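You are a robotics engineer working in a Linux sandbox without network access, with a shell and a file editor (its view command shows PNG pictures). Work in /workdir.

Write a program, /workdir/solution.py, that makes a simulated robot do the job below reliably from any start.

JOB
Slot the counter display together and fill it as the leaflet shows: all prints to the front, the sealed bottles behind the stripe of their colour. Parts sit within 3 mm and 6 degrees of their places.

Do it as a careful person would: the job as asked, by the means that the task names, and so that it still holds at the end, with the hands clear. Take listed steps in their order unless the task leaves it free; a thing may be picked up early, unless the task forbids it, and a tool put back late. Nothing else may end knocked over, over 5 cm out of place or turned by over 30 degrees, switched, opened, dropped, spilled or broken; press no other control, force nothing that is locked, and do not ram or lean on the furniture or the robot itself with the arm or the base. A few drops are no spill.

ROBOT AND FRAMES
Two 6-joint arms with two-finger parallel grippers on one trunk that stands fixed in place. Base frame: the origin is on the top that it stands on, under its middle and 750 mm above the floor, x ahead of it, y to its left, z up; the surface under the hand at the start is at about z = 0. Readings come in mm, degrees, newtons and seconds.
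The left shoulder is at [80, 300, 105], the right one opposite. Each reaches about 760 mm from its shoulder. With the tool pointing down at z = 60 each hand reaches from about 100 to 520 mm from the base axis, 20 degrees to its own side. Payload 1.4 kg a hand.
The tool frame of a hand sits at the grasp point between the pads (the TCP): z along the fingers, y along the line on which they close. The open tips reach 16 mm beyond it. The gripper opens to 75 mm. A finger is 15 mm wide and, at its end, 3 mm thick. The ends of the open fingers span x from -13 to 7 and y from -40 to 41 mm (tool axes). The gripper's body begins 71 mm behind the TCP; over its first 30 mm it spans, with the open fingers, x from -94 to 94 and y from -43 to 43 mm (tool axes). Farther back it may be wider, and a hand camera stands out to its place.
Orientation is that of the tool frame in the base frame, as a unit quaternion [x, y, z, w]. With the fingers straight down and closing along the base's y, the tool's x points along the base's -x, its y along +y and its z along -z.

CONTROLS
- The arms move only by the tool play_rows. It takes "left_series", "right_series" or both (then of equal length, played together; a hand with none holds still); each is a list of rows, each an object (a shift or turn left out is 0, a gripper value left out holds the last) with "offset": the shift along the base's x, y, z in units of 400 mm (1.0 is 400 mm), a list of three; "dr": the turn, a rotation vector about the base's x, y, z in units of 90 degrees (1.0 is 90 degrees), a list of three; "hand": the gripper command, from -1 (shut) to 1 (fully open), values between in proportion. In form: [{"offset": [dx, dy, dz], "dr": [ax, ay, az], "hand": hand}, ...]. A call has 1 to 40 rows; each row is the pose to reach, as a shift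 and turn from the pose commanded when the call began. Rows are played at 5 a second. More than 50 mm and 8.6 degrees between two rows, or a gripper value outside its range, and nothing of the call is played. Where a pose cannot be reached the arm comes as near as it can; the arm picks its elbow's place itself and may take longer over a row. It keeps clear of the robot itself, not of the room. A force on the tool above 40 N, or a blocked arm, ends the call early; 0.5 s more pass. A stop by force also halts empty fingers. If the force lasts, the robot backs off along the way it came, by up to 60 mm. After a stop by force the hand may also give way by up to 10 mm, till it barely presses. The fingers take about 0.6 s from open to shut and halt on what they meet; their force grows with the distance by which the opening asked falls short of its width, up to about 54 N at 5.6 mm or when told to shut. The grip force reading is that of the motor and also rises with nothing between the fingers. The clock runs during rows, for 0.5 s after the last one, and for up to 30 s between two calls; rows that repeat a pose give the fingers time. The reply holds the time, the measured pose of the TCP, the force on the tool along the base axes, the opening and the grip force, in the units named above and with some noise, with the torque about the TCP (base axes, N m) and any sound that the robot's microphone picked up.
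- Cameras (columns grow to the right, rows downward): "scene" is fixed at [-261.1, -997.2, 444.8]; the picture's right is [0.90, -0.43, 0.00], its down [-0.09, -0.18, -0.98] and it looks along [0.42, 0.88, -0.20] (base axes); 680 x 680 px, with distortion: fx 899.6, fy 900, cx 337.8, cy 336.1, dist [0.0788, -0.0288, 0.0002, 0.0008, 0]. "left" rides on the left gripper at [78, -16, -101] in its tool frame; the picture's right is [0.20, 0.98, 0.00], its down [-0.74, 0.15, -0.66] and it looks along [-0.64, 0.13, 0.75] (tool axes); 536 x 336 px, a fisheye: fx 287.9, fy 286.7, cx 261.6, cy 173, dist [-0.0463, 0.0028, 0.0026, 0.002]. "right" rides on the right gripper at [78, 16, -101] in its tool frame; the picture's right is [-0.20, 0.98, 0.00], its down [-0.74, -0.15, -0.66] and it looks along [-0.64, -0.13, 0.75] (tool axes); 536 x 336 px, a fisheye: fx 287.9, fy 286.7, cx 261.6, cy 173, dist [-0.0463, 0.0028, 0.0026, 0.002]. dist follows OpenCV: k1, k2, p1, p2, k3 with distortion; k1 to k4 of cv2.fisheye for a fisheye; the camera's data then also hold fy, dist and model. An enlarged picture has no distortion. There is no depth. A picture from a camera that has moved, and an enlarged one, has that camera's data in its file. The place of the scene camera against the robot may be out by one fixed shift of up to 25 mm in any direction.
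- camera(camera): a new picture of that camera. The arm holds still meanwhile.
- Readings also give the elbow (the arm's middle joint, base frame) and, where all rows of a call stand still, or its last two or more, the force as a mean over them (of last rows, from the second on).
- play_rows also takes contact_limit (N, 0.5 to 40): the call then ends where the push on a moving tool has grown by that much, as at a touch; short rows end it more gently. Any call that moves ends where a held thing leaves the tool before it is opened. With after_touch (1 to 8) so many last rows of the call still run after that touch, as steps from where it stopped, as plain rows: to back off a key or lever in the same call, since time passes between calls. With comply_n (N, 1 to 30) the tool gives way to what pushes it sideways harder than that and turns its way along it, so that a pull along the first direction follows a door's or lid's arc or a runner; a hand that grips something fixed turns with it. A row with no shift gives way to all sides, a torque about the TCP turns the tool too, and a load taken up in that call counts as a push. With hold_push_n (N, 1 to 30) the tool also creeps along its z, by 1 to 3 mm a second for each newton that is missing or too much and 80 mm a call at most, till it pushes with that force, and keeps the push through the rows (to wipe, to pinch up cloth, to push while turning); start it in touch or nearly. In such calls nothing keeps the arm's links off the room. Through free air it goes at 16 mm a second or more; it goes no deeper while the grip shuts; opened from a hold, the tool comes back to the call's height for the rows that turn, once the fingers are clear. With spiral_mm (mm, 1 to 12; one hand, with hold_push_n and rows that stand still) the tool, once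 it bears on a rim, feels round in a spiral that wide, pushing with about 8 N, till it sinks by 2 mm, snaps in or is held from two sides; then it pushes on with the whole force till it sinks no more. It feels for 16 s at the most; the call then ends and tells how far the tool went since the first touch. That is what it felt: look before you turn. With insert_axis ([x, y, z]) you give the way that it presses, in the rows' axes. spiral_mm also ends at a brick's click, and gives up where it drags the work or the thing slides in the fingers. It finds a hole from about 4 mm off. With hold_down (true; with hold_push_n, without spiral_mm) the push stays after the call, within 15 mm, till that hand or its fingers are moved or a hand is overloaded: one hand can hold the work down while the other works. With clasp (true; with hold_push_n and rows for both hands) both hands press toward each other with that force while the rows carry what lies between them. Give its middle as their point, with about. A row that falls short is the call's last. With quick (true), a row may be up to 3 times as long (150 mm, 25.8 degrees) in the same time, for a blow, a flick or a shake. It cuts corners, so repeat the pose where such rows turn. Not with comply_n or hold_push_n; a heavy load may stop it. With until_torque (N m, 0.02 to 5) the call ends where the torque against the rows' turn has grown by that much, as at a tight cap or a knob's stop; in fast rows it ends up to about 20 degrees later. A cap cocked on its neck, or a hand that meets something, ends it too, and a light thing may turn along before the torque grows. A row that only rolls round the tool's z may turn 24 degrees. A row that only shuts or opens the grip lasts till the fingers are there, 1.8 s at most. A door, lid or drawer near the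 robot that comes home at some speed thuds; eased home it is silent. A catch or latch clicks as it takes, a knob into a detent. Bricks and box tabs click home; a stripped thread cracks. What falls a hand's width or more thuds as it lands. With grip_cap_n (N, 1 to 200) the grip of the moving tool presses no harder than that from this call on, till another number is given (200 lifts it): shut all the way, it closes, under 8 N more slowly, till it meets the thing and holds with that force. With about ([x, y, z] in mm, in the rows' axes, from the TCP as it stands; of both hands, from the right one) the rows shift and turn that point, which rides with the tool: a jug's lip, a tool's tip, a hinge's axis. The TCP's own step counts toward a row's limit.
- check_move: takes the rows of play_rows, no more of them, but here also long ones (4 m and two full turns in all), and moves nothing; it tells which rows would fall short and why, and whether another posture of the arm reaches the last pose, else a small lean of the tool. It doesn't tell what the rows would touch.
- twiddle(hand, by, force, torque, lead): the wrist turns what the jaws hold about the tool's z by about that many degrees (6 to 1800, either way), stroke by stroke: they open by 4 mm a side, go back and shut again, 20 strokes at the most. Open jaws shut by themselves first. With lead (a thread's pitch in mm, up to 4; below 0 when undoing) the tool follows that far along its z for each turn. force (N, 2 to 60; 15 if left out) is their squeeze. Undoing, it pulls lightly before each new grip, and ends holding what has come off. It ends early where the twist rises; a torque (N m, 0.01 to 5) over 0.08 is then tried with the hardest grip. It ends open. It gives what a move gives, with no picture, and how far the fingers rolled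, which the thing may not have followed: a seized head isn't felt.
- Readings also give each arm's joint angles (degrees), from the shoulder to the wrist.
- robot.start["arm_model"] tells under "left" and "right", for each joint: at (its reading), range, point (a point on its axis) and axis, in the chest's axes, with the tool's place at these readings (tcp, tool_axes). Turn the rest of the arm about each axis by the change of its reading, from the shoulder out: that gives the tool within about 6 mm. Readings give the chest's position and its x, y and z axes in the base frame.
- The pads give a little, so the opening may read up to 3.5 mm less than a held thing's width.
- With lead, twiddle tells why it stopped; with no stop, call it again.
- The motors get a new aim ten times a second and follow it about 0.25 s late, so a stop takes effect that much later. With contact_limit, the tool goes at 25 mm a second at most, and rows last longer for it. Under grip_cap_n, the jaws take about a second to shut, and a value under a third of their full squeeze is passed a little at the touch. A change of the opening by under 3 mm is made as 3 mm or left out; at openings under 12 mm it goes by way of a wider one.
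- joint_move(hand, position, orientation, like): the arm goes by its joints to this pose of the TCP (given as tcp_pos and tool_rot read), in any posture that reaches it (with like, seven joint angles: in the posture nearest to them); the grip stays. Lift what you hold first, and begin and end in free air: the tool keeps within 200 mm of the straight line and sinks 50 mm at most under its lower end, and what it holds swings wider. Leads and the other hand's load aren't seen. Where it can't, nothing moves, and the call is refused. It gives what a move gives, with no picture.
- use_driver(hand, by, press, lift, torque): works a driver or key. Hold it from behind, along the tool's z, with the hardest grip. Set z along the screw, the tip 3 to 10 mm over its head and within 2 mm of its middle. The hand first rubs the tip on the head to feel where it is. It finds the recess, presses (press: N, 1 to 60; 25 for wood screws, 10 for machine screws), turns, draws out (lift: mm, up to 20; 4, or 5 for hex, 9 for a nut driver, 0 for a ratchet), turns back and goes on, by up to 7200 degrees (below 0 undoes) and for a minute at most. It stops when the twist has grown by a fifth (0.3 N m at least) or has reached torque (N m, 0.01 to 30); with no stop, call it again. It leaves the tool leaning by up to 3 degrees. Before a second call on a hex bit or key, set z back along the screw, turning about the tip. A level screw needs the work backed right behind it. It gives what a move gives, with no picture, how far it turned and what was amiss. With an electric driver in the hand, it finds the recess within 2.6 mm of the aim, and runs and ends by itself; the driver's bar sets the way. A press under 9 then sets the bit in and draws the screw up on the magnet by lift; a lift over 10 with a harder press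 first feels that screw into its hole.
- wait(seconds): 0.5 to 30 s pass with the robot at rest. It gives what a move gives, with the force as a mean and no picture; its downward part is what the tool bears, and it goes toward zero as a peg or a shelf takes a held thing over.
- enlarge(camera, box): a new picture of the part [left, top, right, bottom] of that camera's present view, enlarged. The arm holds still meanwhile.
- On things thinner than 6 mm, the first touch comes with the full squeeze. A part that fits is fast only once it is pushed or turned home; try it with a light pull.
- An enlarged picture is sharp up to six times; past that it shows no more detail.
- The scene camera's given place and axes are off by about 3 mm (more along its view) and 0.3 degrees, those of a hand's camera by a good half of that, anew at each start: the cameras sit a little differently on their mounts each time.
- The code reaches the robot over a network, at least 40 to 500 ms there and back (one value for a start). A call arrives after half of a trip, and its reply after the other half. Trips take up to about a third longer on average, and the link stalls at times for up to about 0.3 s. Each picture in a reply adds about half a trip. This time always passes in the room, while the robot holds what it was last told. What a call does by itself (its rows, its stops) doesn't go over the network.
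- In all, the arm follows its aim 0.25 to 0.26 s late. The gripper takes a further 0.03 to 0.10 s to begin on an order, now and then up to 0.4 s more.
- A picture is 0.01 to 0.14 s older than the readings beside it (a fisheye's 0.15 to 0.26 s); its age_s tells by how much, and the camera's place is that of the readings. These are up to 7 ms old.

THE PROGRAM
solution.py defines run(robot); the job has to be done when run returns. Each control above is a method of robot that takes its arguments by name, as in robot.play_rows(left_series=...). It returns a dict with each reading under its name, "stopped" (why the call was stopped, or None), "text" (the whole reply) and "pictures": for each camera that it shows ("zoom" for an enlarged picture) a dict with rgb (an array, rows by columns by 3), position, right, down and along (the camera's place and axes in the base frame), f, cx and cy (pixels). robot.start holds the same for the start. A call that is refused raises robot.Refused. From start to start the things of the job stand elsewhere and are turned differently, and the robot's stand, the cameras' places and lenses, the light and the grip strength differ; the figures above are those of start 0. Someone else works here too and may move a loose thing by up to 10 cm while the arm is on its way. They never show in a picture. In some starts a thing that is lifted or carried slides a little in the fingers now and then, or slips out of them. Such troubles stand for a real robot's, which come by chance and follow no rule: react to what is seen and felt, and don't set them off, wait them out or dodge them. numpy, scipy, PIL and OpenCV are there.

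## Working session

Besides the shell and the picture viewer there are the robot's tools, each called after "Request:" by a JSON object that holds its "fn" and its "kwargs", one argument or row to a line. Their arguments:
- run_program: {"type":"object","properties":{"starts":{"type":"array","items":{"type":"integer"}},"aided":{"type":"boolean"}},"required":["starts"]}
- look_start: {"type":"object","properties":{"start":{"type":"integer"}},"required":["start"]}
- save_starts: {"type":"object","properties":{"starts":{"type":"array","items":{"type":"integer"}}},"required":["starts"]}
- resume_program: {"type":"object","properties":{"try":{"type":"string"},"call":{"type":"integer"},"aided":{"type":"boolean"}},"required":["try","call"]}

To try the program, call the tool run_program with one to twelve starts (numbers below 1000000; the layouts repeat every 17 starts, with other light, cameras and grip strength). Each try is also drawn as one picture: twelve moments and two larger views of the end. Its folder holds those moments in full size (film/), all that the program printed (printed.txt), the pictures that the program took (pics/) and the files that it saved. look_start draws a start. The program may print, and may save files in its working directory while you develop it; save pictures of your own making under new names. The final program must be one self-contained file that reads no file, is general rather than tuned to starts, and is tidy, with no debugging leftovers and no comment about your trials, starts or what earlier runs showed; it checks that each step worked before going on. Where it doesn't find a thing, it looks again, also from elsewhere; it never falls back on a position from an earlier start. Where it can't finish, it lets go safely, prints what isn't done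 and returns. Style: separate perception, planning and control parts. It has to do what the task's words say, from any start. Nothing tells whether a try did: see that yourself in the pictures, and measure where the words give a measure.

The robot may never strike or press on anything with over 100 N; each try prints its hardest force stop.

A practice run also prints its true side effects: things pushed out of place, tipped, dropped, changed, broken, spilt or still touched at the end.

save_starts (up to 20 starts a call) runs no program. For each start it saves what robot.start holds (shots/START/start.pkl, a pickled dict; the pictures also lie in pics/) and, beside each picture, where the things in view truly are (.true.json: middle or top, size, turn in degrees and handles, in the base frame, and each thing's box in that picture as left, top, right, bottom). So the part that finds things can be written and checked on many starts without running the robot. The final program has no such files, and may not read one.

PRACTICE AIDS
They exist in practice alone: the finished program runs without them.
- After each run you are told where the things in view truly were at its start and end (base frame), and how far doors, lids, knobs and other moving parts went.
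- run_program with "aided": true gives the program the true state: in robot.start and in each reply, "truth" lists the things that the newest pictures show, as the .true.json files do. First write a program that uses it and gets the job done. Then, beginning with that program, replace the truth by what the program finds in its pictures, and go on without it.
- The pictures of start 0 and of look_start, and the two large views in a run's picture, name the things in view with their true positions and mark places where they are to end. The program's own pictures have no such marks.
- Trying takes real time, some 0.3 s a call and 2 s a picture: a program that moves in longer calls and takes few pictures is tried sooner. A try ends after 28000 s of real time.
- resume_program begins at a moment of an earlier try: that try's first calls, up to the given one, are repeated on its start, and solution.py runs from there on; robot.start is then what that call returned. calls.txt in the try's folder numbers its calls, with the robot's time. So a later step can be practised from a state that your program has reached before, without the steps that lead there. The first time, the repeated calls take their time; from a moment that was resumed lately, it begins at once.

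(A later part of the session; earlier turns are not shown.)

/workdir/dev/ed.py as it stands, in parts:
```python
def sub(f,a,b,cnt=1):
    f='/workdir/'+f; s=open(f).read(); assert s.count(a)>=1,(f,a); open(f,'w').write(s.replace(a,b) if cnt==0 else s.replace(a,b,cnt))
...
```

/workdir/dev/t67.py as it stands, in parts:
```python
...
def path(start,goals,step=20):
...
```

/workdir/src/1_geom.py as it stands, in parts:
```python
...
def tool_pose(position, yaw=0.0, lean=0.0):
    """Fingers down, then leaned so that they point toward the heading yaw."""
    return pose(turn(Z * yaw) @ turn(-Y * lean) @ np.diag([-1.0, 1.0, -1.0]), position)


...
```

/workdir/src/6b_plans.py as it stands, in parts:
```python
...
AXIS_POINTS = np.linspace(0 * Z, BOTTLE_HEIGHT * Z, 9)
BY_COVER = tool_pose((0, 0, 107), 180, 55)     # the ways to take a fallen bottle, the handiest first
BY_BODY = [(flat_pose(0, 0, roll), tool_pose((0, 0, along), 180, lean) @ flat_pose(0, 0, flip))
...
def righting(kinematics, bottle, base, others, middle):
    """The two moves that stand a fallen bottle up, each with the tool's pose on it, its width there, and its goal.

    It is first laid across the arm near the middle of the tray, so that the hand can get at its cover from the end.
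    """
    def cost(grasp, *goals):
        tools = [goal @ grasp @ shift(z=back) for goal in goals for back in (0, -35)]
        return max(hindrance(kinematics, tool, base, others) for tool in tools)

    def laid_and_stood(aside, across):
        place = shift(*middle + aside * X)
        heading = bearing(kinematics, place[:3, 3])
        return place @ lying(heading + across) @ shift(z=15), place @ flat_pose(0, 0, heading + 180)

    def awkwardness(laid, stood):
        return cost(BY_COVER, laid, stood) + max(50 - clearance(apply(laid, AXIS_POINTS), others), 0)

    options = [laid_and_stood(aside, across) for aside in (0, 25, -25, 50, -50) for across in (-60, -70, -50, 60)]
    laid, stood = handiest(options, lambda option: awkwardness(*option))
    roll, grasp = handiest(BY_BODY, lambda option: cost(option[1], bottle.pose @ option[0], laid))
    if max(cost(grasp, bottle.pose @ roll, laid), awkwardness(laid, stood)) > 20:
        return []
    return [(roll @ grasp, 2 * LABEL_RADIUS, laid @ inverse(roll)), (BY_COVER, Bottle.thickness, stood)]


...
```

```bash
cd /workdir && cat src/5_scene.py src/4b_bottles.py
```

```text
FINE, COARSE = (1.2, 0.7, 0.4, 0.25, 0.2), (3.0, 2.2, 1.5, 1.0, 0.7, 0.4, 0.25, 0.2)
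IN_RACK, STANDING, FALLEN = (2, 0.3, 0.1, 1.5, 0.1, 0.3), (5, 5, 2, 0.5, 0.5, 1), (2, 5, 5, 6, 2, 1)
LET_GO, ROUGHLY = (1.5, 0.7, 1.5, 2, 1.5, 0.7), (20, 20, 20, 5, 5, 5)
WORK_AREA = (170, 460), (-80, 420), (-28, -14, 0, 14, 28)

# The play of a held part about the grip, its play if it has slid in the fingers, and how much better a slide has to agree.
Hold = namedtuple("Hold", "play slid margin")
BOARD_HOLD = Hold((0.7, 0.25, 0.7, 0.3, 0.4, 0.3), (1, 0.25, 4, 0.3, 3, 0.3), 0.06)
FIRST_HOLD = Hold((0.7, 0.5, 0.7, 0.6, 0.4, 0.6), (1, 0.5, 4, 0.6, 3, 0.6), 0.06)
SIGN_HOLD = Hold((1.5, 1.5, 4, 0.3, 0.5, 0.5), (6, 3, 6, 0.5, 3, 1), 0.1)
BOTTLE_HOLD = Hold((3, 1.5, 3, 1, 1.5, 1), (3, 1.5, 6, 2, 6, 2), 0.06)

# The slides that are tried: each a turn about the grip and a drop.
SHORT_SLIDES = (0, 0), (0, 3), (0, 6), (0, -3), (4, 2), (-4, 2)
LONG_SLIDES = [(angle, drop) for angle in (0, -7, 7) for drop in (0, 10)]
BOTTLE_SLIDES = [(angle, drop) for angle in (0, -7, 7) for drop in (0, 8, 16, 24)]


def slid(offset, slides):
    """The offsets in the hand to which a part comes by these slides."""
    return [pose(turn(Y * angle)) @ offset @ shift(z=-drop) for angle, drop in slides]


def over_display(point):
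    """Whether a point, given from the base, lies over it."""
    return np.abs(point[:2]).max() < 95


def carry_along(part, was, now):
    """Moves a part on its carrier so that it stands against the pose now as it did against the pose was."""
    part.offset = inverse(part.carrier.pose) @ now @ inverse(was) @ part.pose


class Scene:
    """The things of the job, each where it was last seen."""

    def __init__(self, hands):
        self.base, self.rack, self.boards = Thing("base", base_shape()), Thing("rack", rack_shape()), kit()
        self.bottles, self.hands = [], hands
        self.white, self.stripes = np.array(WHITE, float), {}
        for board in self.boards.values():
            board.put(self.rack, board.in_rack, IN_RACK)

    def parts(self):
        return list(self.boards.values()) + self.bottles

    def on(self, carrier):
        """A thing and the parts that it carries."""
        return [carrier] + [part for part in self.parts() if part.carrier is carrier]

    def frame(self, but=None):
        """The base and the boards on it."""
        return [thing for thing in self.on(self.base) if not isinstance(thing, Bottle) and thing is not but]

    def update(self, view, things, reaches=FINE):
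        """Fits the things to a picture. Returns how well they agree with it."""
        others = [thing for thing in self.hands + [self.base, self.rack] + self.parts() if thing not in things]
        for thing in things:
            if thing.carrier is None:
                thing.home = thing.offset
        return fit(view, things, others, reaches)

    def best_of(self, view, things, guesses, play, reaches=FINE):
        """Fits the things from each guess of the first one's offset. Keeps the best fit and returns its agreement."""
        first, before, fits = things[0], [thing.offset for thing in things], []
        for guess in guesses:
            for thing, offset in zip(things, before):
                thing.offset = offset
            first.put(first.carrier, guess, play)
            fits.append((self.update(view, things, reaches), [thing.offset for thing in things]))
        agreement, offsets = max(fits, key=lambda pair: pair[0])
        for thing, offset in zip(things, offsets):
            thing.offset = offset
        first.home = first.offset
        return agreement

    def refit(self, view, things, reaches=FINE):
        """Fits the base or the rack with parts on it; where they agree badly, from beside its place too."""
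        start = things[0].offset
        agreement = self.update(view, things, reaches)
        if agreement < 0.6:
            guesses = [things[0].offset] + [start @ shift(*3 * axis) for axis in (X, -X, Y, -Y)]
            agreement = self.best_of(view, things, guesses, ON_TABLE, reaches)
        return agreement

    def follow(self, view, part, hold, start, trials, reaches):
        """Fits a held part to a picture from its offset start, and tries whether it has slid in the fingers.

        A trial, with its guesses and reaches, is made where the agreement is under its limit. Returns the agreement.
        """
        agreement = self.best_of(view, [part], [start], hold.play, reaches)
        offset = part.offset
        for limit, guesses, reaches in trials:
            if agreement < limit:
                better = self.best_of(view, [part], guesses, hold.slid, reaches)
                if better > max(agreement + hold.margin, 0.4) and self.over_floor(part):
                    agreement, start, offset = better, part.offset, part.offset
        part.home, part.offset = start, offset
        return agreement

    def over_floor(self, part):
        """Whether a part is clear of what is under it: its seat, or beside the display the table."""
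        foot = apply(inverse(self.base.pose) @ part.pose, part.foot)
        return foot[:, 2].min() > part.seat[2, 3] * over_display(foot.mean(axis=0)) - 4

    def follow_bottle(self, view, bottle, reaches):
        """Fits a held bottle to a picture. Returns by how much it has slid down in the fingers."""
        trials = (0.8, [bottle.offset], COARSE), (0.4, slid(bottle.taken, BOTTLE_SLIDES), COARSE)
        self.follow(view, bottle, BOTTLE_HOLD, bottle.offset, trials, reaches)
        self.note_print(view, bottle)
        return (inverse(bottle.offset) @ bottle.taken)[2, 3]

    def note_held(self, view, part, close):
        """Fits the display and a held part to a picture. Returns how well the display agrees."""
        hand, base_was, by_other = part.carrier, self.base.pose, part.carrier is not self.hands[0]
        reaches = FINE if close and not by_other else COARSE
        agreement = self.refit(view, self.frame(), reaches)
        if by_other:
            carry_along(part, base_was, self.base.pose)
            trials = (0.8, [part.offset], COARSE), (0.25, slid(part.offset, LONG_SLIDES), COARSE)
            self.follow(view, part, SIGN_HOLD, part.offset, trials, reaches)
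        elif isinstance(part, Bottle):
            self.follow_bottle(view, part, reaches)
        else:
            start, taken = hand.flatten(part.home), hand.flatten(part.taken)
            trials = (0.85, slid(taken, SHORT_SLIDES) + [start], FINE), (0.25, slid(start, LONG_SLIDES), COARSE)
            hold = FIRST_HOLD if len(hand.planes) < 3 else BOARD_HOLD
            if self.follow(view, part, hold, start, trials * close, reaches) > 0.6 and close:
                hand.note_plane(part.offset)
        return agreement

    def find_sign(self, view):
        """Finds the sign in the other hand, which is known only roughly against the one that looks."""
        sign = self.boards["sign"]
        guesses = [sign.offset @ shift(*by * axis) for axis in (X, Y, Z) for by in (-5, 5)]
        self.best_of(view, [sign], guesses, (8, 8, 8, 2, 2, 2), COARSE)

    def find(self, view, root, near=False):
        """Searches a picture for the base or the rack: all over, or near its place. Returns whether it was found."""
        before = root.offset
        area = (*(before[:2, 3:] + (-48, 48)), yaw_of(before) + np.array([-6, 6])) if near else WORK_AREA
        guess, score = search(view, self.on(root), [view.hand], *area)
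        guesses = [guess] * int(score > 0.3) + [before] * near
        found = bool(guesses) and self.best_of(view, self.on(root), guesses, ROUGHLY, COARSE) > 0.4
        root.put(None, root.offset if found else before, ON_TABLE)
        return found

    def sight(self, view, root, roughly):
        """The pose of the base or the rack before the camera, if the picture shows it near its place."""
        before = root.offset
        found = not roughly and self.best_of(view, self.on(root), [before], ON_TABLE) > 0.5
        if not found:
            root.offset = before
            found = self.find(view, root, near=True)
        seen = inverse(view.pose) @ root.pose
        root.put(None, before, ON_TABLE)
        return seen if found else None

    def note_stripes(self, view):
        """Reads which kind of bottle belongs behind each stripe of the front board. Returns whether that was plain."""
        placed = inverse(view.pose) @ self.boards["front board"].pose
        spots = np.mgrid[-39.4:40:39.4, -14:15:4, -2:-1, 12:46:4]
        points = np.stack([spots[0] + spots[1], spots[2], spots[3]], -1).reshape(3, -1, 3)
        seen = np.median(hues(view.sample(view.project(apply(placed, points))) * 150 / self.white), axis=1)
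        bands = hues([band for band, _ in BOTTLE_COLOURS.values()])
        kinds = [list(BOTTLE_COLOURS)[k] for k in np.argmax(unit(seen) @ unit(bands).T, axis=1)]
        self.stripes = dict(zip(kinds, (PITCH, 0, -PITCH)))
        return len(set(kinds)) == 3 and np.linalg.norm(seen, axis=1).min() > 0.15

    def note_lean(self, view, ticket):
        """Finds by how much the ticket leans to the front: its outline has to cover what is yellow. Returns that lean."""
        eye = inverse(view.pose)
        seat = eye @ self.base.pose @ ticket.seat
        points = apply(seat, np.mgrid[-26:26:2.0, -9:9:0.15, ticket.height:ticket.height + 1].reshape(3, -1).T)
        points = points[view.shows(points)]
        behind = trace(unit(points), [(thing.shape, eye @ thing.pose) for thing in self.hands + [self.base]])[0]
        free = np.isfinite(behind) & (behind > np.linalg.norm(points, axis=1))
        yellow = hues(view.sample(view.project(points)[None])[0] * 150 / self.white)[:, 1] > 0.35

        def match(lean, foot):
            covered = trace(unit(points), [(ticket.shape, seat @ shift(y=foot) @ pose(turn(X * lean)))])[0] < behind
            return np.sum((covered == yellow)[free])

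        _, lean, foot = max((match(lean, foot), lean, foot) for lean in np.arange(-12, 12.1, 0.5)
                            for foot in 0.05 * lean + np.array([-0.4, 0, 0.4]))
        ticket.offset = ticket.seat @ shift(y=foot) @ pose(turn(X * lean))
        return lean

    def note_white(self, view):
        """Takes the colour of white things in this light from the base's tiles."""
        tiles = [(x, y, TILE_TOP) for x in (-30, -15, 15, 30) for y in (-PITCH, 0, PITCH)]
        pixels = view.project(apply(inverse(view.pose) @ self.base.pose, tiles))
        self.white = np.median(view.sample(pixels[None])[0], axis=0)

    def loose_spots(self, views, attitudes, xs, ys):
        """The spots outside the display where bottles seem to be."""
        spots = spot_bottles(views, self.white, attitudes, xs, ys)
        return [spot for spot in spots if not over_display(apply(inverse(self.base.pose), spot.place))]

    def note_bottles(self, views):
        """Replaces the loose bottles with those that the pictures show. Once none stands, fallen ones too."""
        self.bottles[:] = [bottle for bottle in self.bottles if bottle.carrier is not None]
        x, y = self.base.pose[:2, 3]
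        area = (x - 180, x + 280), (y - 30, y + 400)
        spots = self.loose_spots(views, [shift(z=3)], *area)
        if not any(spot.score > 0.3 for spot in spots):
            spots += [spot for spot in self.loose_spots(views, LYING, *area) if spot.score > 0.25]
        for spot in sorted(spots, key=lambda spot: -spot.score):
            if spot.score > 0.18 and sum(bottle.kind == spot.kind for bottle in self.bottles) < len(ROWS):
                self.bottles.append(Bottle(spot.kind))
                self.bottles[-1].put(None, shift(*spot.place) @ spot.attitude, STANDING)

    def loose_bottles(self):
        """The loose bottles, each given the next seat behind its stripe: in the order of these, but fallen ones last."""
        loose = [bottle for bottle in self.bottles if bottle.carrier is None]
        for bottle in loose:
            row = sum(other.kind == bottle.kind and other.carrier is self.base for other in self.bottles)
            bottle.seat = flat_pose(ROWS[row], self.stripes[bottle.kind], 0, TILE_TOP)
        return sorted(loose, key=lambda bottle: (bottle.lies, -bottle.seat[0, 3], bottle.seat[1, 3]))

    def sight_bottle(self, view, bottle):
        """Finds a loose bottle near its place. Returns how well it agrees with the picture."""
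        x, y, _ = bottle.waist
        attitudes, turns, play = [flat_pose(0, 0, yaw_of(bottle.pose), 3)], [0], STANDING
        if bottle.lies:
            attitudes, turns, play = LYING, range(-9, 10, 3), FALLEN
        for spot in self.loose_spots([view], attitudes, (x - 20, x + 20), (y - 20, y + 20)):
            if spot.kind == bottle.kind:
                guesses = [flat_pose(*spot.place[:2], by) @ spot.attitude for by in turns]
                return self.best_of(view, [bottle], guesses, play, COARSE)
        return 0.0

    def note_print(self, view, bottle):
        """Turns a bottle about its axis as its print shows. Returns whether the print could be read."""
        others = [thing for thing in self.hands + self.parts() if thing is not bottle]
        by, doubt = read_print(view, bottle, others)
        read = doubt < (0.35 if bottle.carrier is not None and abs(by) > 8 else 0.65)     # a held one hardly turns
        if read:
            bottle.home, bottle.offset = bottle.home @ flat_pose(0, 0, by), bottle.offset @ flat_pose(0, 0, by)
        return read


def hues(colours):
    """Two numbers for a colour whatever its brightness: red against green, and yellow against blue."""
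    colours = np.asarray(colours, np.float32)
    return colours @ np.float32([[1, 0.5], [-1, 0.5], [0, -1]]) / (colours.mean(axis=-1, keepdims=True) + 3)


def bottle_likeness(view, white, places, axis):
    """For each kind: how much the picture looks like such a bottle with its foot at each place. And how much shows."""
    toward = unit(np.cross(axis, np.cross(view.pose[:3, 3] - places, axis)))[:, None]
    eye, picture = inverse(view.pose), hues(view.smooth * np.float32(150 / white))
    hidden = np.zeros(picture.shape[:2], np.uint8)
    for solid in view.hand.shape.solids:
        corners = apply(eye @ view.hand.pose, solid.corners)
        points = np.linspace(corners[:, None] + 0 * corners, corners[None] + 0 * corners[:, None], 6).reshape(-1, 3)
        cv2.fillConvexPoly(hidden, cv2.convexHull(view.project(points[points[:, 2] > 5]).astype(np.int32)), 1)

    def sight(radius, heights, angles):
        angle, height = np.reshape(np.meshgrid(np.radians(angles), heights), (2, -1, 1))
        out = np.cos(angle) * toward + np.sin(angle) * np.cross(axis, toward)
        points = apply(eye, places[:, None] + radius * out + height * axis)
        pixels = view.project(points)
        return view.sample(pixels, picture), view.shows(points) & (view.sample(pixels, hidden) == 0)

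    def match(part, colour, spread):
        return np.mean(part[1] * np.exp(-0.5 * np.sum((part[0] - hues(colour)) ** 2, axis=-1) / spread ** 2), axis=1)

    button, collar = sight(6.5, (102, 109, 115), (-50, 0, 50, 180)), sight(10.5, (79, 85, 91), (-45, 0, 45))
    band, paper = sight(LABEL_RADIUS, (47, 51), (-50, -25, 0, 25, 50)), sight(LABEL_RADIUS, (30, 39), (-50, -25, 0, 25, 50))
    body = sight(18, (60,), (-70, -35, 0, 35, 70))
    shown = np.mean([part[1].mean(axis=1) for part in (button, collar, band, paper)], axis=0)
    plain = match(paper, (100, 100, 100), 0.12) * (0.5 + 0.5 * match(body, LIQUID, 0.25))
    likeness = {}
    for kind, (stripe, cap) in BOTTLE_COLOURS.items():
        sprayer = (match(button, cap, 0.11) + match(collar, cap, 0.13)) / 2
        likeness[kind] = 0.4 * sprayer + 0.6 * (sprayer * match(band, stripe, 0.18) * plain) ** (1 / 2)
    return likeness, shown


# How well the pictures show a bottle, its kind, the place on the table under its waist, and its pose from there.
Spot = namedtuple("Spot", "score kind place attitude")
LYING = [lying(heading) for heading in range(0, 360, 10)]


def spot_bottles(views, white, attitudes, xs, ys):
    """The spots where the pictures show a bottle in one of the attitudes, the likeliest first."""
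    step = 2.5 if len(attitudes) == 1 else 5.0
    grid = np.mgrid[xs[0]:xs[1]:step, ys[0]:ys[1]:step, 0:1][..., 0]
    peaks, spots = [], []
    for attitude in attitudes:
        places = grid.reshape(3, -1).T + attitude[:3, 3]
        found = [bottle_likeness(view, white, places, attitude[:3, 2]) for view in views]
        shown = np.maximum(sum(shown for _, shown in found), 0.5 + 0.35 * len(views))
        for kind in BOTTLE_COLOURS:
            score = sum(likeness[kind] for likeness, _ in found) / shown
            score = cv2.GaussianBlur(score.reshape(grid.shape[1:]).astype(np.float32), (0, 0), 1.75 / step)
            for i, j in np.argwhere((score == cv2.dilate(score, np.ones((9, 9)))) & (score > 0.12)):
                peaks.append(Spot(score[i, j], kind, grid[:, i, j], attitude))
    for peak in sorted(peaks, key=lambda peak: -peak.score):
        if all(np.linalg.norm(peak.place - spot.place) > 34 for spot in spots):
            spots.append(peak)
    return spots


def read_print(view, bottle, others):
    """By how much a bottle is to be turned about its axis for its word to lie on the picture's; and the misfit."""
    placed = inverse(view.pose) @ bottle.pose
    eye = inverse(placed)[:3, 3]
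    angles = np.degrees(np.arctan2(eye[1], eye[0])) + np.arange(-58, 59.0)
    around = LABEL_RADIUS * np.stack([np.cos(np.radians(angles)), np.sin(np.radians(angles)), 0 * angles], -1)
    points = apply(placed, around + np.arange(26, 42, 0.5)[:, None, None] * Z)
    shown = in_sight(view, points[-8], [(other.shape, inverse(view.pose) @ other.pose) for other in others])
    if shown.sum() < 60:
        return 0.0, 1.0
    light = view.sample(view.project(points), view.rgb).mean(axis=-1)
    paper = cv2.blur(cv2.dilate(np.percentile(light, 90, axis=0)[None], np.ones((1, 9))), (15, 1))[0]
    ink = (1 - light[-15:].mean(axis=0) / (paper + 1))[shown]
    word = np.array(list(PRINTS[bottle.kind]), float) * 0.8 / 9
    turns = np.arange(-90, 90, 0.5)
    wanted = np.interp(wrap(angles[shown] - turns[:, None], 180), np.arange(-60.5, 60, 3), word)
    misfit = np.var(wanted - ink, axis=1) + 0.3 * np.mean(wanted + 0.05 - ink, axis=1) ** 2
    return turns[misfit.argmin()], misfit.min() / misfit[np.abs(wrap(turns - turns[misfit.argmin()], 180)) > 8].min()
```

```bash
cd /workdir && cat src/2_things.py dev/hooks.py build.sh; cat /tmp/extra.txt; cat dev/t67.py
```

```text
# ======================================================================================
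# The things of the job
# ======================================================================================

TABLE, WALL, GRIPPER = (60, 38, 20), (150, 155, 160), (35, 35, 38)
WHITE, PLATE = (190, 195, 190), (40, 45, 52)
KRAFT, TEAL, RACK, RAIL = (135, 110, 75), (20, 85, 90), (115, 85, 62), (75, 55, 38)
YELLOW, GREEN, PINK, PAPER = (170, 145, 20), (35, 115, 70), (140, 70, 115), (170, 172, 175)
LIQUID = (123, 113, 65)
BOTTLE_COLOURS = {"lemon": ((145, 121, 35), (116, 106, 77)),      # the label's bands, and the sprayer
                  "mint": ((66, 138, 95), (81, 115, 104)),
                  "rose": ((128, 72, 100), (112, 84, 104))}
PRINTS = {"lemon": "06711110864443056433457036322363085333840",    # the word's ink, 0 to 9, every 3 degrees round the label
          "mint": "00000039443445802830853335701149211000000",
          "rose": "00001852247304632236402643453067333310000"}

FLOOR, TILE_TOP, POST_TOP = 12.0, 20.0, 52.0     # heights on the display's base
PITCH = 45.0                                     # from one bottle's cell to the next
ROWS, CELLS = (22.1, -22.5), 6                   # where the back and the front row stand, and how many bottles in all
RACK_FLOOR = 8.0
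ON_TABLE = (4, 4, 4, 1, 1, 1)
BOTTLE_HEIGHT, WAIST, LABEL_RADIUS = 120.5, 70.0, 19.35


class Thing:
    """A rigid thing that is carried by another, by a hand, or (carrier None) by the room.

    home is where it is expected on its carrier, play how far it may be from there (three shifts and three
    turns along its own axes), offset where it was last seen, and taken where it lay in the hand at the grip.
    """

    def __init__(self, name, shape):
        self.name, self.shape, self.taken = name, shape, None
        self.put(None, np.eye(4), ON_TABLE)

    def put(self, carrier, home, play):
        self.carrier, self.home, self.offset, self.play = carrier, home, home, np.array(play, float)

    @property
    def pose(self):
        return self.offset if self.carrier is None else self.carrier.pose @ self.offset

    def stiffness(self):
        """The matrix that turns a small move of the thing into shares of its play. A held thing turns about the grip."""
        pivot = inverse(self.home)[:3, 3] * isinstance(self.carrier, Gripper)
        return carried_motion(shift(*pivot)) / self.play[:, None]


class Gripper(Thing):
    """A hand, in the tool's frame. The boards that are seen in it show where the plane between its pads truly lies."""

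    def __init__(self):
        super().__init__("gripper", None)
        self.planes = []

    @property
    def pads(self):
        """The pose of that plane in the tool's frame."""
        return small_pose(np.median(self.planes, axis=0)) if self.planes else np.eye(4)

    def note_plane(self, held):
        normal = held[:3, 1]
        self.planes.append((0, held[:3, 3] @ normal, 0, np.degrees(normal[2]), 0, -np.degrees(normal[0])))

    def flatten(self, held):
        """The nearest pose, in the tool's frame, at which a board lies flat between the pads."""
        held = inverse(self.pads) @ held
        squared = turn(np.degrees(np.cross(held[:3, 1], Y * np.sign(held[1, 1])))) @ held[:3, :3]
        return self.pads @ pose(squared, held[:3, 3] * (1, 0, 1))


class Board(Thing):
    """A board of the kit. Its x runs along it, its y through it and its z up from the middle of its foot."""

    squeeze = 200

    def __init__(self, name, solids, slot, seat, sag=0.0):
        super().__init__(name, Shape(solids, 2.0, 6))
        self.shape.by_tint = name != "sign"
        self.length, self.thickness, self.height = np.ptp(self.shape.corners, axis=0)
        self.foot = np.array([-X, X]) * self.length / 2
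        self.in_rack = pose(turn(Y * sag) @ turn(Z * -90), (slot_x(slot), 0, RACK_FLOOR))
        self.seat = flat_pose(*seat, FLOOR)


class Round(Shape):
    """A bottle's shape about its z, with the rings and flanks at which its colour changes."""

    def __init__(self, band, cap):
        def drum(profile, colour):
            angles = np.radians(np.arange(0, 360, 36))
            return Solid([(r * np.cos(a), r * np.sin(a), z) for r, z in profile for a in angles], colour)

        def tint(colour):
            return np.subtract(colour, np.mean(colour))

        super().__init__([drum(((21, 0), (21, 62)), LIQUID), drum(((21, 62), (12, 74)), LIQUID),
                          drum(((12.5, 74), (11, BOTTLE_HEIGHT)), cap)], 50.0)
        to_liquid = tint(LIQUID) - tint(band)
        self.rings = [(LABEL_RADIUS, 21.9, (3, 65), -to_liquid, 0.4), (LABEL_RADIUS, 25.05, (3, 65), -tint(band), 1),
                      (LABEL_RADIUS, 43.9, (3, 65), tint(band), 1), (LABEL_RADIUS, 53.3, (3, 65), to_liquid, 0.6),
                      (9.2, 75.7, (5, 65), tint(cap) - tint(LIQUID), 0.4), (6.55, 115.9, (95, 175), -tint(cap), 1)]
        self.flanks = [(LABEL_RADIUS, (45, 53), -tint(band), 0.6), (LABEL_RADIUS, (26, 43), -np.array(PAPER), 0.4),
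                       (10.7, (80, 92), -tint(cap), 0.5), (6.9, (102, 115), -tint(cap), 0.8)]


class Bottle(Thing):
    """A sealed bottle. Its z runs up from the middle of its foot, and its prints face along its x, both ways."""

    squeeze, thickness = 35, 19.5      # it is held by its clear cover

    def __init__(self, kind):
        super().__init__(kind + " bottle", Round(*BOTTLE_COLOURS[kind]))
        self.kind, self.seat = kind, None
        self.foot = np.array([-X, X]) * LABEL_RADIUS

    @property
    def lies(self):
        return self.pose[2, 2] < 0.7

    @property
    def waist(self):
        return apply(self.pose, WAIST * Z)


def lying(heading):
    """The pose, from the place under its waist, of a bottle that lies with its top toward a heading."""
    return flat_pose(0, 0, heading + 180, 22) @ pose(turn(-Y * 90)) @ shift(z=-WAIST)


def slot_x(slot):
    return -119.0 + 34.0 * slot


def base_shape():
    solids = [box((-82, 62), (-85, 85), (0, FLOOR), PLATE, 2.0)]
    for x in (-PITCH / 2, PITCH / 2):
        for y in (-PITCH, 0, PITCH):
            solids.append(box((x - 20.55, x + 20.55), (y - 20.55, y + 20.55), (FLOOR, TILE_TOP), WHITE, 1.1))
    pillars = (((37.45, 43.1), (60, 65.6)), ((42.4, 53.5), (64.85, 76.05)),
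               ((37.45, 42.4), (70.45, 76.05)), ((47.95, 53.5), (60, 64.85)))
    for a in (-1, 1):
        for b in (-1, 1):
            solids += [box(a * np.array(xs), b * np.array(ys), (FLOOR, POST_TOP), WHITE, 1.0) for xs, ys in pillars]
        solids.append(box((-71 + 1.4 * a, -71 + 7.6 * a), (-31, 31), (FLOOR, TILE_TOP), WHITE, 1.0))
        solids.append(box((-74, -68), (26 * a, 32 * a), (FLOOR, TILE_TOP), WHITE, 1.0))
    return Shape(solids, 2.5)


def rack_shape():
    solids = [box((-135.3, 135.3), (-72.1, 72.1), (0, RACK_FLOOR), RACK, 1.3)]
    for slot, thickness in enumerate((2, 3, 3, 3, 4, 4, 4, 4)):
        for a in (-1, 1):
            xs = slot_x(slot) + a * (thickness / 2 + np.array([0.3, 6.6]))
            solids.append(box(xs, (-34.8, 34.8), (RACK_FLOOR, 19.5 if slot < 4 else 26), RAIL, 1.3))
    return Shape(solids, 4.0)


def kit():
    """The boards by their names, each with its slot in the rack and its seat (x, y, yaw) on the base."""
    def sheet(outline, thickness, colour):
        return Solid([(x, y, z) for x, z in outline for y in (-thickness / 2, thickness / 2)], colour)

    def plain(xs, zs, thickness, colour):
        return sheet([(x, z) for x in xs for z in zs], thickness, colour)

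    def label(xs, zs, colour):
        return box(xs, (-2.05, -1.9), zs, colour)

    side = [sheet([(-42, 0), (42, 0), (42, 85), (-42, 52.3)], 4, TEAL)]
    short = [plain((-43, 43), (25, 50), 3, KRAFT)] + [plain((1.9 * a, 43 * a), (0, 25), 3, KRAFT) for a in (-1, 1)]
    long = [plain((-65.5, 65.5), (0, 25), 3, KRAFT),
            sheet([(a * x, z) for a in (-1, 1) for x, z in ((20.6, 25), (20.6, 47.6), (18.2, 50))], 3, KRAFT)]
    for a in (-1, 1):
        wing = ((24.4, 25), (24.4, 47.6), (26.8, 50), (65.5, 50), (65.5, 25))
        long.append(sheet([(a * x, z) for x, z in wing], 3, KRAFT))
    front = [plain((-64.5, 64.5), (0, 52), 4, TEAL)]
    front += [label((x, x + 39.4), (8.6, 48.7), colour) for x, colour in ((-59.1, YELLOW), (-19.7, GREEN), (19.7, PINK))]
    sign = [plain((-64.5, 64.5), (0, 185), 4, TEAL),
            label((-58.7, 58.7), (141.3, 182.3), PAPER), label((-58.7, 58.7), (132, 141.3), YELLOW)]
    boards = [Board("left side board", side, 5, (0, 68, 0)),
              Board("right side board", side, 6, (0, -68, 0)),
              Board("long divider", long, 3, (0, 0, -90)),
              Board("left short divider", short, 2, (0, PITCH / 2, 0), -3),
              Board("right short divider", short, 1, (0, -PITCH / 2, 0), -3),
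              Board("front board", front, 4, (-45.5, 0, -90)),
              Board("sign", sign, 7, (45.5, 0, -90), 2),
              Board("price ticket", [plain((-25, 25), (0, 32), 2, YELLOW)], 0, (-71, 0, -90), 2)]
    return {board.name: board for board in boards}


def gripper_shape(opening, margin=2.5):
    """Fingers and body in the tool's frame, a little larger than they are."""
    solids = [box((-94, 32), (-45, 45), (-101, -66), GRIPPER)]
    for a in (-1, 1):
        inner = max(opening / 2 - margin, 0)
        tip = [(x, a * y, 16 + margin) for x in (-8 - margin, 7.5 + margin) for y in (inner, opening / 2 + 3 + margin)]
        root = [(x, a * y, -68) for x in (-90, 14 + margin) for y in (inner, opening / 2 + 25 + margin)]
        solids.append(Solid(tip + root, GRIPPER))
    return Shape(solids, 8.0)


# ---------------- development hooks (not part of the final program) ----------------
import pickle, traceback, time as _time, base64, os
np.set_printoptions(precision=1, suppress=True, linewidth=200)
LOG = []
RESUME = globals().get('RESUME'); STOP = globals().get('STOP')
class Recorder:
    def __init__(s, robot, first=0):
        s._r = robot; s.start = robot.start; s.Refused = robot.Refused; s.n = first; s.last = robot.start
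        LOG.append(('start', s.n, {}, s._strip(robot.start)))
    def _strip(s, r):
        r = dict(r); r['pictures'] = {k: {a: b for a, b in v.items() if a != 'rgb'} for k, v in r.get('pictures', {}).items()}; return r
    def truth(s, things):
        things = things.get('things', things) if isinstance(things, dict) else things
        try:
            line = '; '.join('%s %s y%s t%s' % (_ab(t['name']), ','.join('%g' % v for v in t.get('centre', ())), t.get('yaw'), t.get('tilt')) for t in things)
        except Exception: line = str(things)[:300]
        _tr.write('%d %s\n' % (s.n, line)); _tr.flush()
    def __getattr__(s, name):
        def call(**kw):
            s.n += 1
            r = getattr(s._r, name)(**kw)
            for p in r.get('pictures', {}).values(): p['call'] = s.n
            LOG.append((name, s.n, kw, s._strip(r)))
            if 'time_s' in r: s.last = r
            if r.get('stopped'): say('  STOPPED', s.n, r['stopped'], r['text'][:200])
            if 'truth' in r: s.truth(r['truth'])
            for k in r:
                if 'reach' in k or 'sound' in k or 'slip' in k: say('  NOTE', s.n, k, r[k])
            return r
        return call
_out = open('trace.txt', 'w'); _tr = open('truth.txt', 'w')
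def say(*a):
    print(*a, file=_out); _out.flush()
_view_init = View.__init__
def _vi(s, picture):
    _view_init(s, picture); s.call = picture.get('call', 0)
View.__init__ = _vi
def _state(t):
    return dict(name=t.name, pose=t.pose, home=t.home, offset=t.offset, play=t.play, carrier=None if t.carrier is None else t.carrier.name,
                opening=2 * (np.abs(t.shape.solids[1].corners[:, 1]).max() - 27.5) if t.name == 'gripper' else None)
_fit = fit
def _ab(n): return ''.join(w[0] for w in n.split()) if ' ' in n else n
def fit(view, things, others, reaches):
    before = [_state(t) for t in things]
    q = _fit(view, things, others, reaches)
    LOG.append(('fit', view.call, dict(camera=view.pose, before=before, after=[_state(t) for t in things], others=[_state(t) for t in others], reaches=reaches), q))
    if not _quiet: say('  fit', view.call, things[0].name, six_of(things[0].pose), len(things), '%.2f' % q)
    return q
def _wrap(cls, name, after):
    f = getattr(cls, name, None)
    if f is None: return
    def g(self, *a, **k):
        r = f(self, *a, **k); after(self, r, *a, **k); return r
    setattr(cls, name, g)
def _watched(job, r, arm, part, *a, **k):
    P = job.place_of(part); holder = job.right if part.carrier is job.right.hand else job.left
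    say('    at', (apply(P, part.foot) - part.foot).ravel(), 'rot', six_of(P)[3:], 'hand', six_of(inverse(part.pose) @ holder.tool @ pose(np.diag([-1., 1, -1]))), 'F', np.array(ROBOT.last[holder.side + '_contact_force']))
_wrap(Job, 'watch', _watched)
_best_of = Scene.best_of
def best_of(sc, view, things, guesses, play, *a):
    global _quiet; _quiet = True; part = things[0]
    r = _best_of(sc, view, things, guesses, play, *a); _quiet = False
    say('  best_of', view.call, _ab(part.name), len(guesses), '%.2f' % r, 'play %g' % play[0], six_of(inverse(part.seat) @ part.offset) if part.carrier is sc.base else six_of(inverse(guesses[0]) @ part.offset)); return r
Scene.best_of = best_of; _quiet = False
_wrap(Gripper, 'note_plane', lambda h, r, *a: say('    plane', np.array(h.planes[-1])[[1, 3, 5]].round(2).tolist(), np.median(h.planes, 0)[[1, 3, 5]].round(2).tolist()))
_wrap(Job, 'sits', lambda job, r, part, *a: say('  SITS', _ab(part.name), r))
_wrap(Scene, 'note_lean', lambda sc, r, *a: say('  LEAN', r))
_wrap(Scene, 'note_stripes', lambda sc, r, *a: say('  stripes', r, sc.stripes))
_wrap(Scene, 'find', lambda sc, r, view, root, near=False: say('  FIND', 'near' * near, root.name, r, six_of(root.pose)))
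_search = search
def search(*a):
    r = _search(*a); say('    search', six_of(r[0]), '%.2f' % r[1]); return r
_pass_gate = Job.pass_gate
def pass_gate(job, arm, part, over, inside, within):
    n = ROBOT.n; _pass_gate(job, arm, part, over, inside, within); say('  GATE', _ab(part.name), '%.0f' % (inside[2, 3] + 10), 'calls', ROBOT.n - n)
Job.pass_gate = pass_gate
_wrap(Arm, 'move', lambda arm, r, *g, **k: say('  move', ROBOT.n, arm.side[0], arm.tool[:3, 3].round(), 'miss', difference(arm.tool, g[-1]), 'dq', (arm.angles - arm.wanted).round(1), 'sag', arm.sag))
_wrap(Arm, 'grip', lambda arm, r, *g, **k: say('  grip', ROBOT.n, arm.side[0], arm.opening, np.array(ROBOT.last[arm.side + '_contact_force'])))
_wrap(Job, 'calibrate', lambda job, r, arm, *g, **k: say('  calibrated', arm.kinematics.errors, six_of(job.base.pose), six_of(job.rack.pose)))
_wrap(Scene, 'note_bottles', lambda sc, r, *a: say('  bottles', [(b.kind, b.waist.round().tolist()) for b in sc.bottles if b.carrier is None]))
_wrap(Scene, 'follow_bottle', lambda sc, r, *a: say('    slide %.1f' % r))
_righting = righting
def righting(*a):
    r = _righting(*a); say('  RIGHTING', r and (six_of(r[0]), six_of(r[1]))); return r
_read_print = read_print
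def read_print(view, bottle, others):
    r = _read_print(view, bottle, others); say('    print %.1f doubt %.2f yaw %.1f' % (*r, yaw_of(bottle.pose) + r[0])); return r
_spot = spot_bottles
def spot_bottles(*a):
    r = _spot(*a); say('    spots', len(a[2]), ' '.join('%s%.2f(%d,%d%s)' % (k[0], s, p[0], p[1], '' if t[2, 2] > .5 else ' h%d' % np.degrees(np.arctan2(t[1, 2], t[0, 2]))) for s, k, p, t in r[:9])); return r
def _seats(job):
    pass
def _things(job):
    return [job.base, job.rack, job.left.hand, job.right.hand] + job.scene.parts()
def _save(job, k):
    T = _things(job)
    d = dict(new=1, free=job.free_places, white=job.scene.white, stripes=job.scene.stripes, loads=[a.load and T.index(a.load) for a in (job.left, job.right)], step=k, call=ROBOT.n, start=START, bottles=[b.kind for b in job.scene.bottles],
             things=[(None if t.carrier is None else T.index(t.carrier), {a: b for a, b in vars(t).items() if a not in ('shape', 'carrier')}) for t in T],
             arms=[dict({a: b for a, b in vars(arm).items() if isinstance(b, (np.ndarray, float, list))}, errors=arm.kinematics.errors) for arm in (job.left, job.right)],
             job={a: b for a, b in vars(job).items() if isinstance(b, (np.ndarray, float, int))})
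    pickle.dump(d, open('ck%d.pkl' % k, 'wb'))
def _load(job, d, reply):
    job.scene.bottles[:] = [Bottle(c) for c in d['bottles']]
    T = _things(job)
    for t, (c, v) in zip(T, d['things']):
        vars(t).update({a: b for a, b in v.items() if a in ('home', 'offset', 'play', 'planes', 'taken') or t in job.scene.bottles}); t.carrier = None if c is None else T[c]
    for arm, v in zip((job.left, job.right), d['arms']):
        v = dict(v); v.setdefault('tip', np.eye(4)); arm.kinematics.set_errors(v.pop('errors')); vars(arm).update(v)
        if np.linalg.norm((arm.aim - arm.read_pose(reply))[:3, 3]) > 15: arm.aim = arm.read_pose(reply); arm.angles = np.array(reply[arm.side + '_joint angles'])[JOINTS]
        arm.take(reply)
    for arm in (job.left, job.right):
        if 'new' not in d:
            for t in T:
                if t.carrier is arm.hand: t.home = t.offset = inverse(arm.tool) @ arm.camera @ t.offset
        arm.taken_from = (job.rack, job.boards['sign'].in_rack, IN_RACK)
        arm.load = ([t for t in T if t.carrier is arm.hand] + [None])[0]
        if arm.load is not None and arm.taken_at is None: arm.load_opening = arm.opening; arm.taken_at = arm.tool
    job.scene.stripes = dict((k, v) if isinstance(k, str) else (v, k) for k, v in d.get('stripes', {}).items()); job.free_places = d.get('free', [np.r_[p, 3.] for p in globals().get('FREE', [])])
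    vars(job).update(d['job']); job.scene.white = d.get('white', np.array([160., 165, 160]))
DROP = globals().get('DROP', {})
_take = Job.take_bottle
def take_bottle(job, bottle):
    r = _take(job, bottle); k = sum(b.carrier is job.base for b in job.scene.bottles)
    drops = next((v for p, v in DROP.items() if isinstance(p, tuple) and np.abs(np.subtract(p, START['left_tcp_pos'][:3] + START['right_tcp_pos'][:3])).max() < .55), DROP)
    if r and k in drops:
        h, heading, tip = drops.pop(k); arm = job.left; c = arm.tool[:3, 3]; arm.tip = np.eye(4)
        R = shift(*c) @ pose(turn(turn(Z * heading) @ Y * tip)) @ shift(*-c)
        arm.move(shift(z=h) @ R @ arm.tool, step=15); say('  DROPPING', ROBOT.n, k, h, heading, tip)
        arm.load = None; arm.set_fingers(45); bottle.put(*arm.taken_from); arm.move(shift(z=30) @ arm.tool); raise Slipped('dropped for practice')
    return r
Job.take_bottle = take_bottle
_steps = Job.steps
def _dev_steps(job):
    steps = _steps(job); first = 0
    if RESUME:
        _load(job, CK, NOW); first = CK['step'] + 1
    def wrapped(k, name, step):
        def f():
            say('STEP', k, name, 'call', ROBOT.n, 't', ROBOT.last['time_s'])
            try: step()
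            except Trouble as e: say('  TROUBLE', ROBOT.n, repr(e)); raise
            except Exception: say(traceback.format_exc()); raise
            _save(job, k); _seats(job)
        return f
    return [(name, wrapped(k, name, step)) for k, (name, step) in enumerate(steps)][first:STOP]
Job.steps = _dev_steps
_run = run
def run(robot):
    global ROBOT, START, CK, NOW
    ROBOT = Recorder(robot); NOW = START = robot.start
    if RESUME:
        CK = pickle.loads(base64.b64decode(RESUME)); START = CK['start']; ROBOT.start = dict(START, pictures={k: dict(v, rgb=v['rgb'] if v['rgb'] is not None else np.zeros(v['size'], np.uint8)) for k, v in START['pictures'].items()}); ROBOT.n = CK['call']
    START = dict(START, pictures={k: dict(v, rgb=None, size=v['rgb'].shape if v['rgb'] is not None else v['size']) for k, v in START['pictures'].items() if k != 'scene'})
    try: _run(ROBOT)
    except Exception: print(traceback.format_exc()[-600:])
    say('END call', ROBOT.n, 't', ROBOT.last['time_s'], 'cpu', _time.process_time())
    pickle.dump(LOG, open('log.pkl', 'wb'))
#!/bin/sh
# build.sh final | build.sh [STOP [RUN STEP]]
cd /workdir; cat src/*.py > solution.py
if [ "$1" != final ]; then
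  echo "STOP = ${1:-None}" >> solution.py
  [ -n "$2" ] && python3 -c "
import base64,pickle,glob,sys
f=sorted(glob.glob('runs/$2/ck$3.pkl'))[-1]; b=open(f,'rb').read()
print('RESUME =',base64.b64encode(b)); print(f,'call',pickle.loads(b)['call'],file=sys.stderr)" >> solution.py
  echo "$EXTRA" >> solution.py; cat dev/hooks.py >> solution.py
fi
python3 -m py_compile solution.py
DROP={(386.5,221.2,124.4,305.6,-295.7,124.5):{0:(50,0,30)},
(396.5,295.7,125.8,304.7,-295.6,124.9):{2:(50,90,-30)},
(397.2,295.3,124.6,305.7,-296.0,124.2):{5:(50,0,-30)},
(397.3,295.3,124.1,304.6,-295.8,125.5):{4:(50,90,30)},
(159.0,538.9,118.3,396.6,-295.4,119.7):{3:(90,45,25)},
(398.5,294.6,113.7,305.6,-296.1,124.7):{1:(120,135,15)}}
import sys,time; sys.path.insert(0,'/workdir/dev'); from lib import *
L=log_of('028_start59'); k=Kinematics(L[0][3],'left'); base=flat_pose(293,240,0)
rng=np.random.default_rng(int(sys.argv[1]) if len(sys.argv)>1 else 0)
def mk(x,y,h):
    b=Bottle('mint'); b.put(None,shift(x,y)@lying(h),FALLEN); return b
def path(start,goals,step=20):
    q=k.solve(start,k.rest); last=start; w=0; miss=0; jump=0
    for g in goals:
        six=difference(g,last); n=int(np.ceil(max(np.linalg.norm(six[:3])/step,np.linalg.norm(six[3:])/6.5,.01)))
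        for i in range(1,n+1):
            t=moved(last,six*i/n); q2=k.solve(t,q); jump=max(jump,np.abs(q2-q).max()); q=q2
            wy=k.chain(q)[1][4][1]; (wy>560 and len(sys.argv)>2) and print('     ',len(goals),[g is u for u in goals].index(True),i,n,q.round(),t[:3,3].round(),wy.round()); w=max(w,wy); miss=max(miss,np.linalg.norm(difference(t,k.true_forward(q))[:3]))
        last=g
    return w,miss,jump,np.linalg.norm(difference(last,k.true_forward(q)))
cases=[(418,366,160),(428,484,0),(348,439,-68),(305,377,-105),(338,499,180)]+[(rng.uniform(190,470),rng.uniform(370,550),rng.uniform(-180,180)) for _ in range(25)]
for x,y,h in cases:
    cx,cy=rng.uniform(295,370),rng.uniform(430,468)
    places=[np.array([cx+a,cy+b,3.]) for a in (-66,0,66) for b in (-33,33)]
    if rng.random()<.6: places[rng.integers(6)]=np.array([430.,330,0])
    b=mk(x,y,h); t0=time.time(); plan=righting(k,b,base,[],amid(places)); s='%3d %3d %4d  %.1fs '%(x,y,h,time.time()-t0)
    if not plan: print(s,'NONE'); continue
    tool=overhead(k,b.waist,70,SAFE_HEIGHT)
    for grasp,width,place in plan:
        f=facing(b,grasp); over=shift(z=15)@place@grasp
        a=path(tool,[raised(f,150),f,b.pose@grasp@shift(z=-35),b.pose@grasp])
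        c=path(b.pose@grasp,[raised(b.pose@grasp,150),overhead(k,place[:3,3]),raised(over,150),over,place@grasp])
        s+=' | g%s w %.0f %.0f miss %.0f %.0f jump %.0f %.0f end %.1f %.1f'%([i for i,g in enumerate(BY_BODY) if np.allclose(g[0]@g[1],grasp)],a[0],c[0],a[1],c[1],a[2],c[2],a[3],c[3])
        b.put(None,shift(*apply(place,WAIST*Z)*(1,1,0))@lying(np.degrees(np.arctan2(place[1,2],place[0,2]))),FALLEN); tool=overhead(k,b.waist,40)
    print(s,'at',place[:2,3].round()-(round(cx),round(cy)),'h %.0f'%wrap(np.degrees(np.arctan2(plan[0][2][1,2],plan[0][2][0,2]))))
```

```bash
cd /workdir && cat dev/ed.py && python3 - <<'E'
import sys; sys.path.insert(0,'dev')
from ed import *
sub('src/6b_plans.py','BY_COVER = tool_pose((0, 0, 107), 180, 55) ','BY_COVER = tool_pose((0, 0, 107), 180, 65) ')
sub('src/6b_plans.py','for across in (-60, -70, -50, 60)]','for across in (-70, -60, -80, -90)]')
E
./build.sh final; OMP_NUM_THREADS=1 python3 dev/t67.py 0
```

```text
def sub(f,a,b,cnt=1):
    f='/workdir/'+f; s=open(f).read(); assert s.count(a)>=1,(f,a); open(f,'w').write(s.replace(a,b) if cnt==0 else s.replace(a,b,cnt))
def cut(f,a,b,new):
    f='/workdir/'+f; s=open(f).read(); i=s.index(a); j=s.index(b,i) if b else len(s); open(f,'w').write(s[:i]+new+s[j:])
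418 366  160  2.9s  | g[5] w 366 540 miss 0 0 jump 6 7 end 0.0 0.0 | g[] w 449 485 miss 0 0 jump 5 10 end 0.0 0.0 at [0. 0.] h -40
428 484    0  2.6s  | g[0] w 501 525 miss 0 0 jump 5 6 end 0.0 0.0 | g[] w 436 473 miss 0 0 jump 5 11 end 0.0 0.0 at [0. 0.] h -54
348 439  -68  1.9s  | g[0] w 447 526 miss 0 0 jump 7 6 end 0.0 0.0 | g[] w 444 481 miss 0 0 jump 5 10 end 0.0 0.0 at [0. 0.] h -41
305 377 -105  1.7s  | g[21] w 505 556 miss 0 0 jump 5 7 end 0.0 0.0 | g[] w 453 491 miss 0 0 jump 5 10 end 0.0 0.0 at [0. 0.] h -39
338 499  180  2.1s  | g[1] w 520 522 miss 0 0 jump 6 7 end 0.0 0.0 | g[] w 424 458 miss 0 0 jump 5 10 end 0.0 0.0 at [0. 0.] h -46
368 418 -165  3.2s  | g[1] w 451 553 miss 0 0 jump 5 7 end 0.0 0.0 | g[] w 451 489 miss 0 0 jump 5 12 end 0.0 0.0 at [33.  0.] h -64
194 516  148  2.7s  | g[1] w 532 548 miss 0 0 jump 7 7 end 0.0 0.0 | g[] w 453 488 miss 0 0 jump 5 11 end 0.0 0.0 at [-14.  -6.] h -42
359 501   15  3.1s  | g[0] w 527 540 miss 0 0 jump 6 6 end 0.0 0.0 | g[] w 453 490 miss 0 0 jump 5 11 end 0.0 0.0 at [0. 0.] h -52
451 516 -179  3.8s  | g[7] w 536 535 miss 0 0 jump 6 8 end 0.0 0.0 | g[] w 432 468 miss 0 0 jump 5 9 end 0.0 0.0 at [0. 0.] h -43
430 376   82  2.9s  | g[0] w 399 506 miss 0 0 jump 7 8 end 0.0 0.0 | g[] w 423 458 miss 0 0 jump 5 10 end 0.0 0.0 at [ 0. -6.] h -46
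239 525   14  3.4s  | g[2] w 558 555 miss 0 0 jump 6 6 end 0.0 0.0 | g[] w 428 461 miss 0 0 jump 4 9 end 0.0 0.0 at [-50.   0.] h -33
273 446 -169  2.8s  | g[1] w 478 519 miss 0 0 jump 6 7 end 0.0 0.0 | g[] w 427 460 miss 0 0 jump 4 9 end 0.0 0.0 at [-25.   0.] h -33
224 490   52  2.9s  | g[0] w 532 539 miss 0 0 jump 4 6 end 0.0 0.0 | g[] w 456 493 miss 0 0 jump 5 9 end 0.0 0.0 at [17.  0.] h -38
362 439  178  2.1s  | g[1] w 454 521 miss 0 0 jump 6 7 end 0.0 0.0 | g[] w 429 462 miss 0 0 jump 4 9 end 0.0 0.0 at [-50.   0.] h -33
464 493   54  2.1s  | g[0] w 522 522 miss 0 0 jump 6 5 end 0.0 0.0 | g[] w 436 471 miss 0 0 jump 4 8 end 0.0 0.0 at [-13.  -7.] h -29
382 440 -131  1.8s  | g[1] w 514 525 miss 0 0 jump 6 7 end 0.0 0.0 | g[] w 426 462 miss 0 0 jump 5 9 end 0.0 0.0 at [-13.  -7.] h -43
392 464  -68  1.7s  | g[4] w 473 519 miss 0 0 jump 7 6 end 0.0 0.0 | g[] w 438 473 miss 0 0 jump 4 10 end 0.0 0.0 at [-14.   6.] h -43
326 530  156  1.9s  | g[3] w 542 549 miss 0 0 jump 6 7 end 0.0 0.0 | g[] w 444 481 miss 0 0 jump 5 10 end 0.0 0.0 at [0. 0.] h -42
290 472  -64  1.8s  | g[6] w 477 511 miss 0 0 jump 6 6 end 0.0 0.0 | g[] w 427 463 miss 0 0 jump 5 9 end 0.0 0.0 at [-12.  -7.] h -43
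356 430  -39  1.7s  | g[0] w 440 527 miss 0 0 jump 6 5 end 0.0 0.0 | g[] w 446 481 miss 0 0 jump 5 10 end 0.0 0.0 at [0. 0.] h -43
439 410   44  1.7s  | g[4] w 443 524 miss 0 0 jump 6 5 end 0.0 0.0 | g[] w 443 478 miss 0 0 jump 5 10 end 0.0 0.0 at [33.  0.] h -43
213 519  103  2.3s  | g[2] w 562 548 miss 0 0 jump 6 6 end 0.0 0.0 | g[] w 442 478 miss 0 0 jump 5 9 end 0.0 0.0 at [0. 0.] h -39
257 527 -158  2.3s  | g[43] w 527 540 miss 0 0 jump 4 7 end 0.0 0.0 | g[] w 454 492 miss 0 0 jump 4 8 end 0.0 0.0 at [-13.  -6.] h -35
284 397  -17  1.6s  | g[0] w 409 514 miss 0 0 jump 6 6 end 0.0 0.0 | g[] w 424 461 miss 0 0 jump 5 11 end 0.0 0.0 at [13.  7.] h -56
412 411 -161  2.9s  | g[1] w 447 530 miss 0 0 jump 4 7 end 0.0 0.0 | g[] w 432 468 miss 0 0 jump 5 10 end 0.0 0.0 at [0. 0.] h -44
303 405 -147  2.2s  | g[1] w 463 523 miss 0 0 jump 4 7 end 0.0 0.0 | g[] w 425 459 miss 0 0 jump 5 10 end 0.0 0.0 at [0. 0.] h -46
352 423   61  2.0s  | g[10] w 513 521 miss 0 0 jump 5 7 end 0.0 0.0 | g[] w 438 474 miss 0 0 jump 5 10 end 0.0 0.0 at [33.  0.] h -42
245 539  -48  1.6s  NONE
219 483  153  1.6s  | g[0] w 526 545 miss 0 0 jump 7 6 end 0.0 0.0 | g[] w 435 471 miss 0 0 jump 5 9 end 0.0 0.0 at [0. 0.] h -41
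313 541    0  1.8s  | g[18] w 544 527 miss 0 0 jump 5 7 end 0.0 0.0 | g[] w 434 468 miss 0 0 jump 5 10 end 0.0 0.0 at [ 0. -6.] h -45
```

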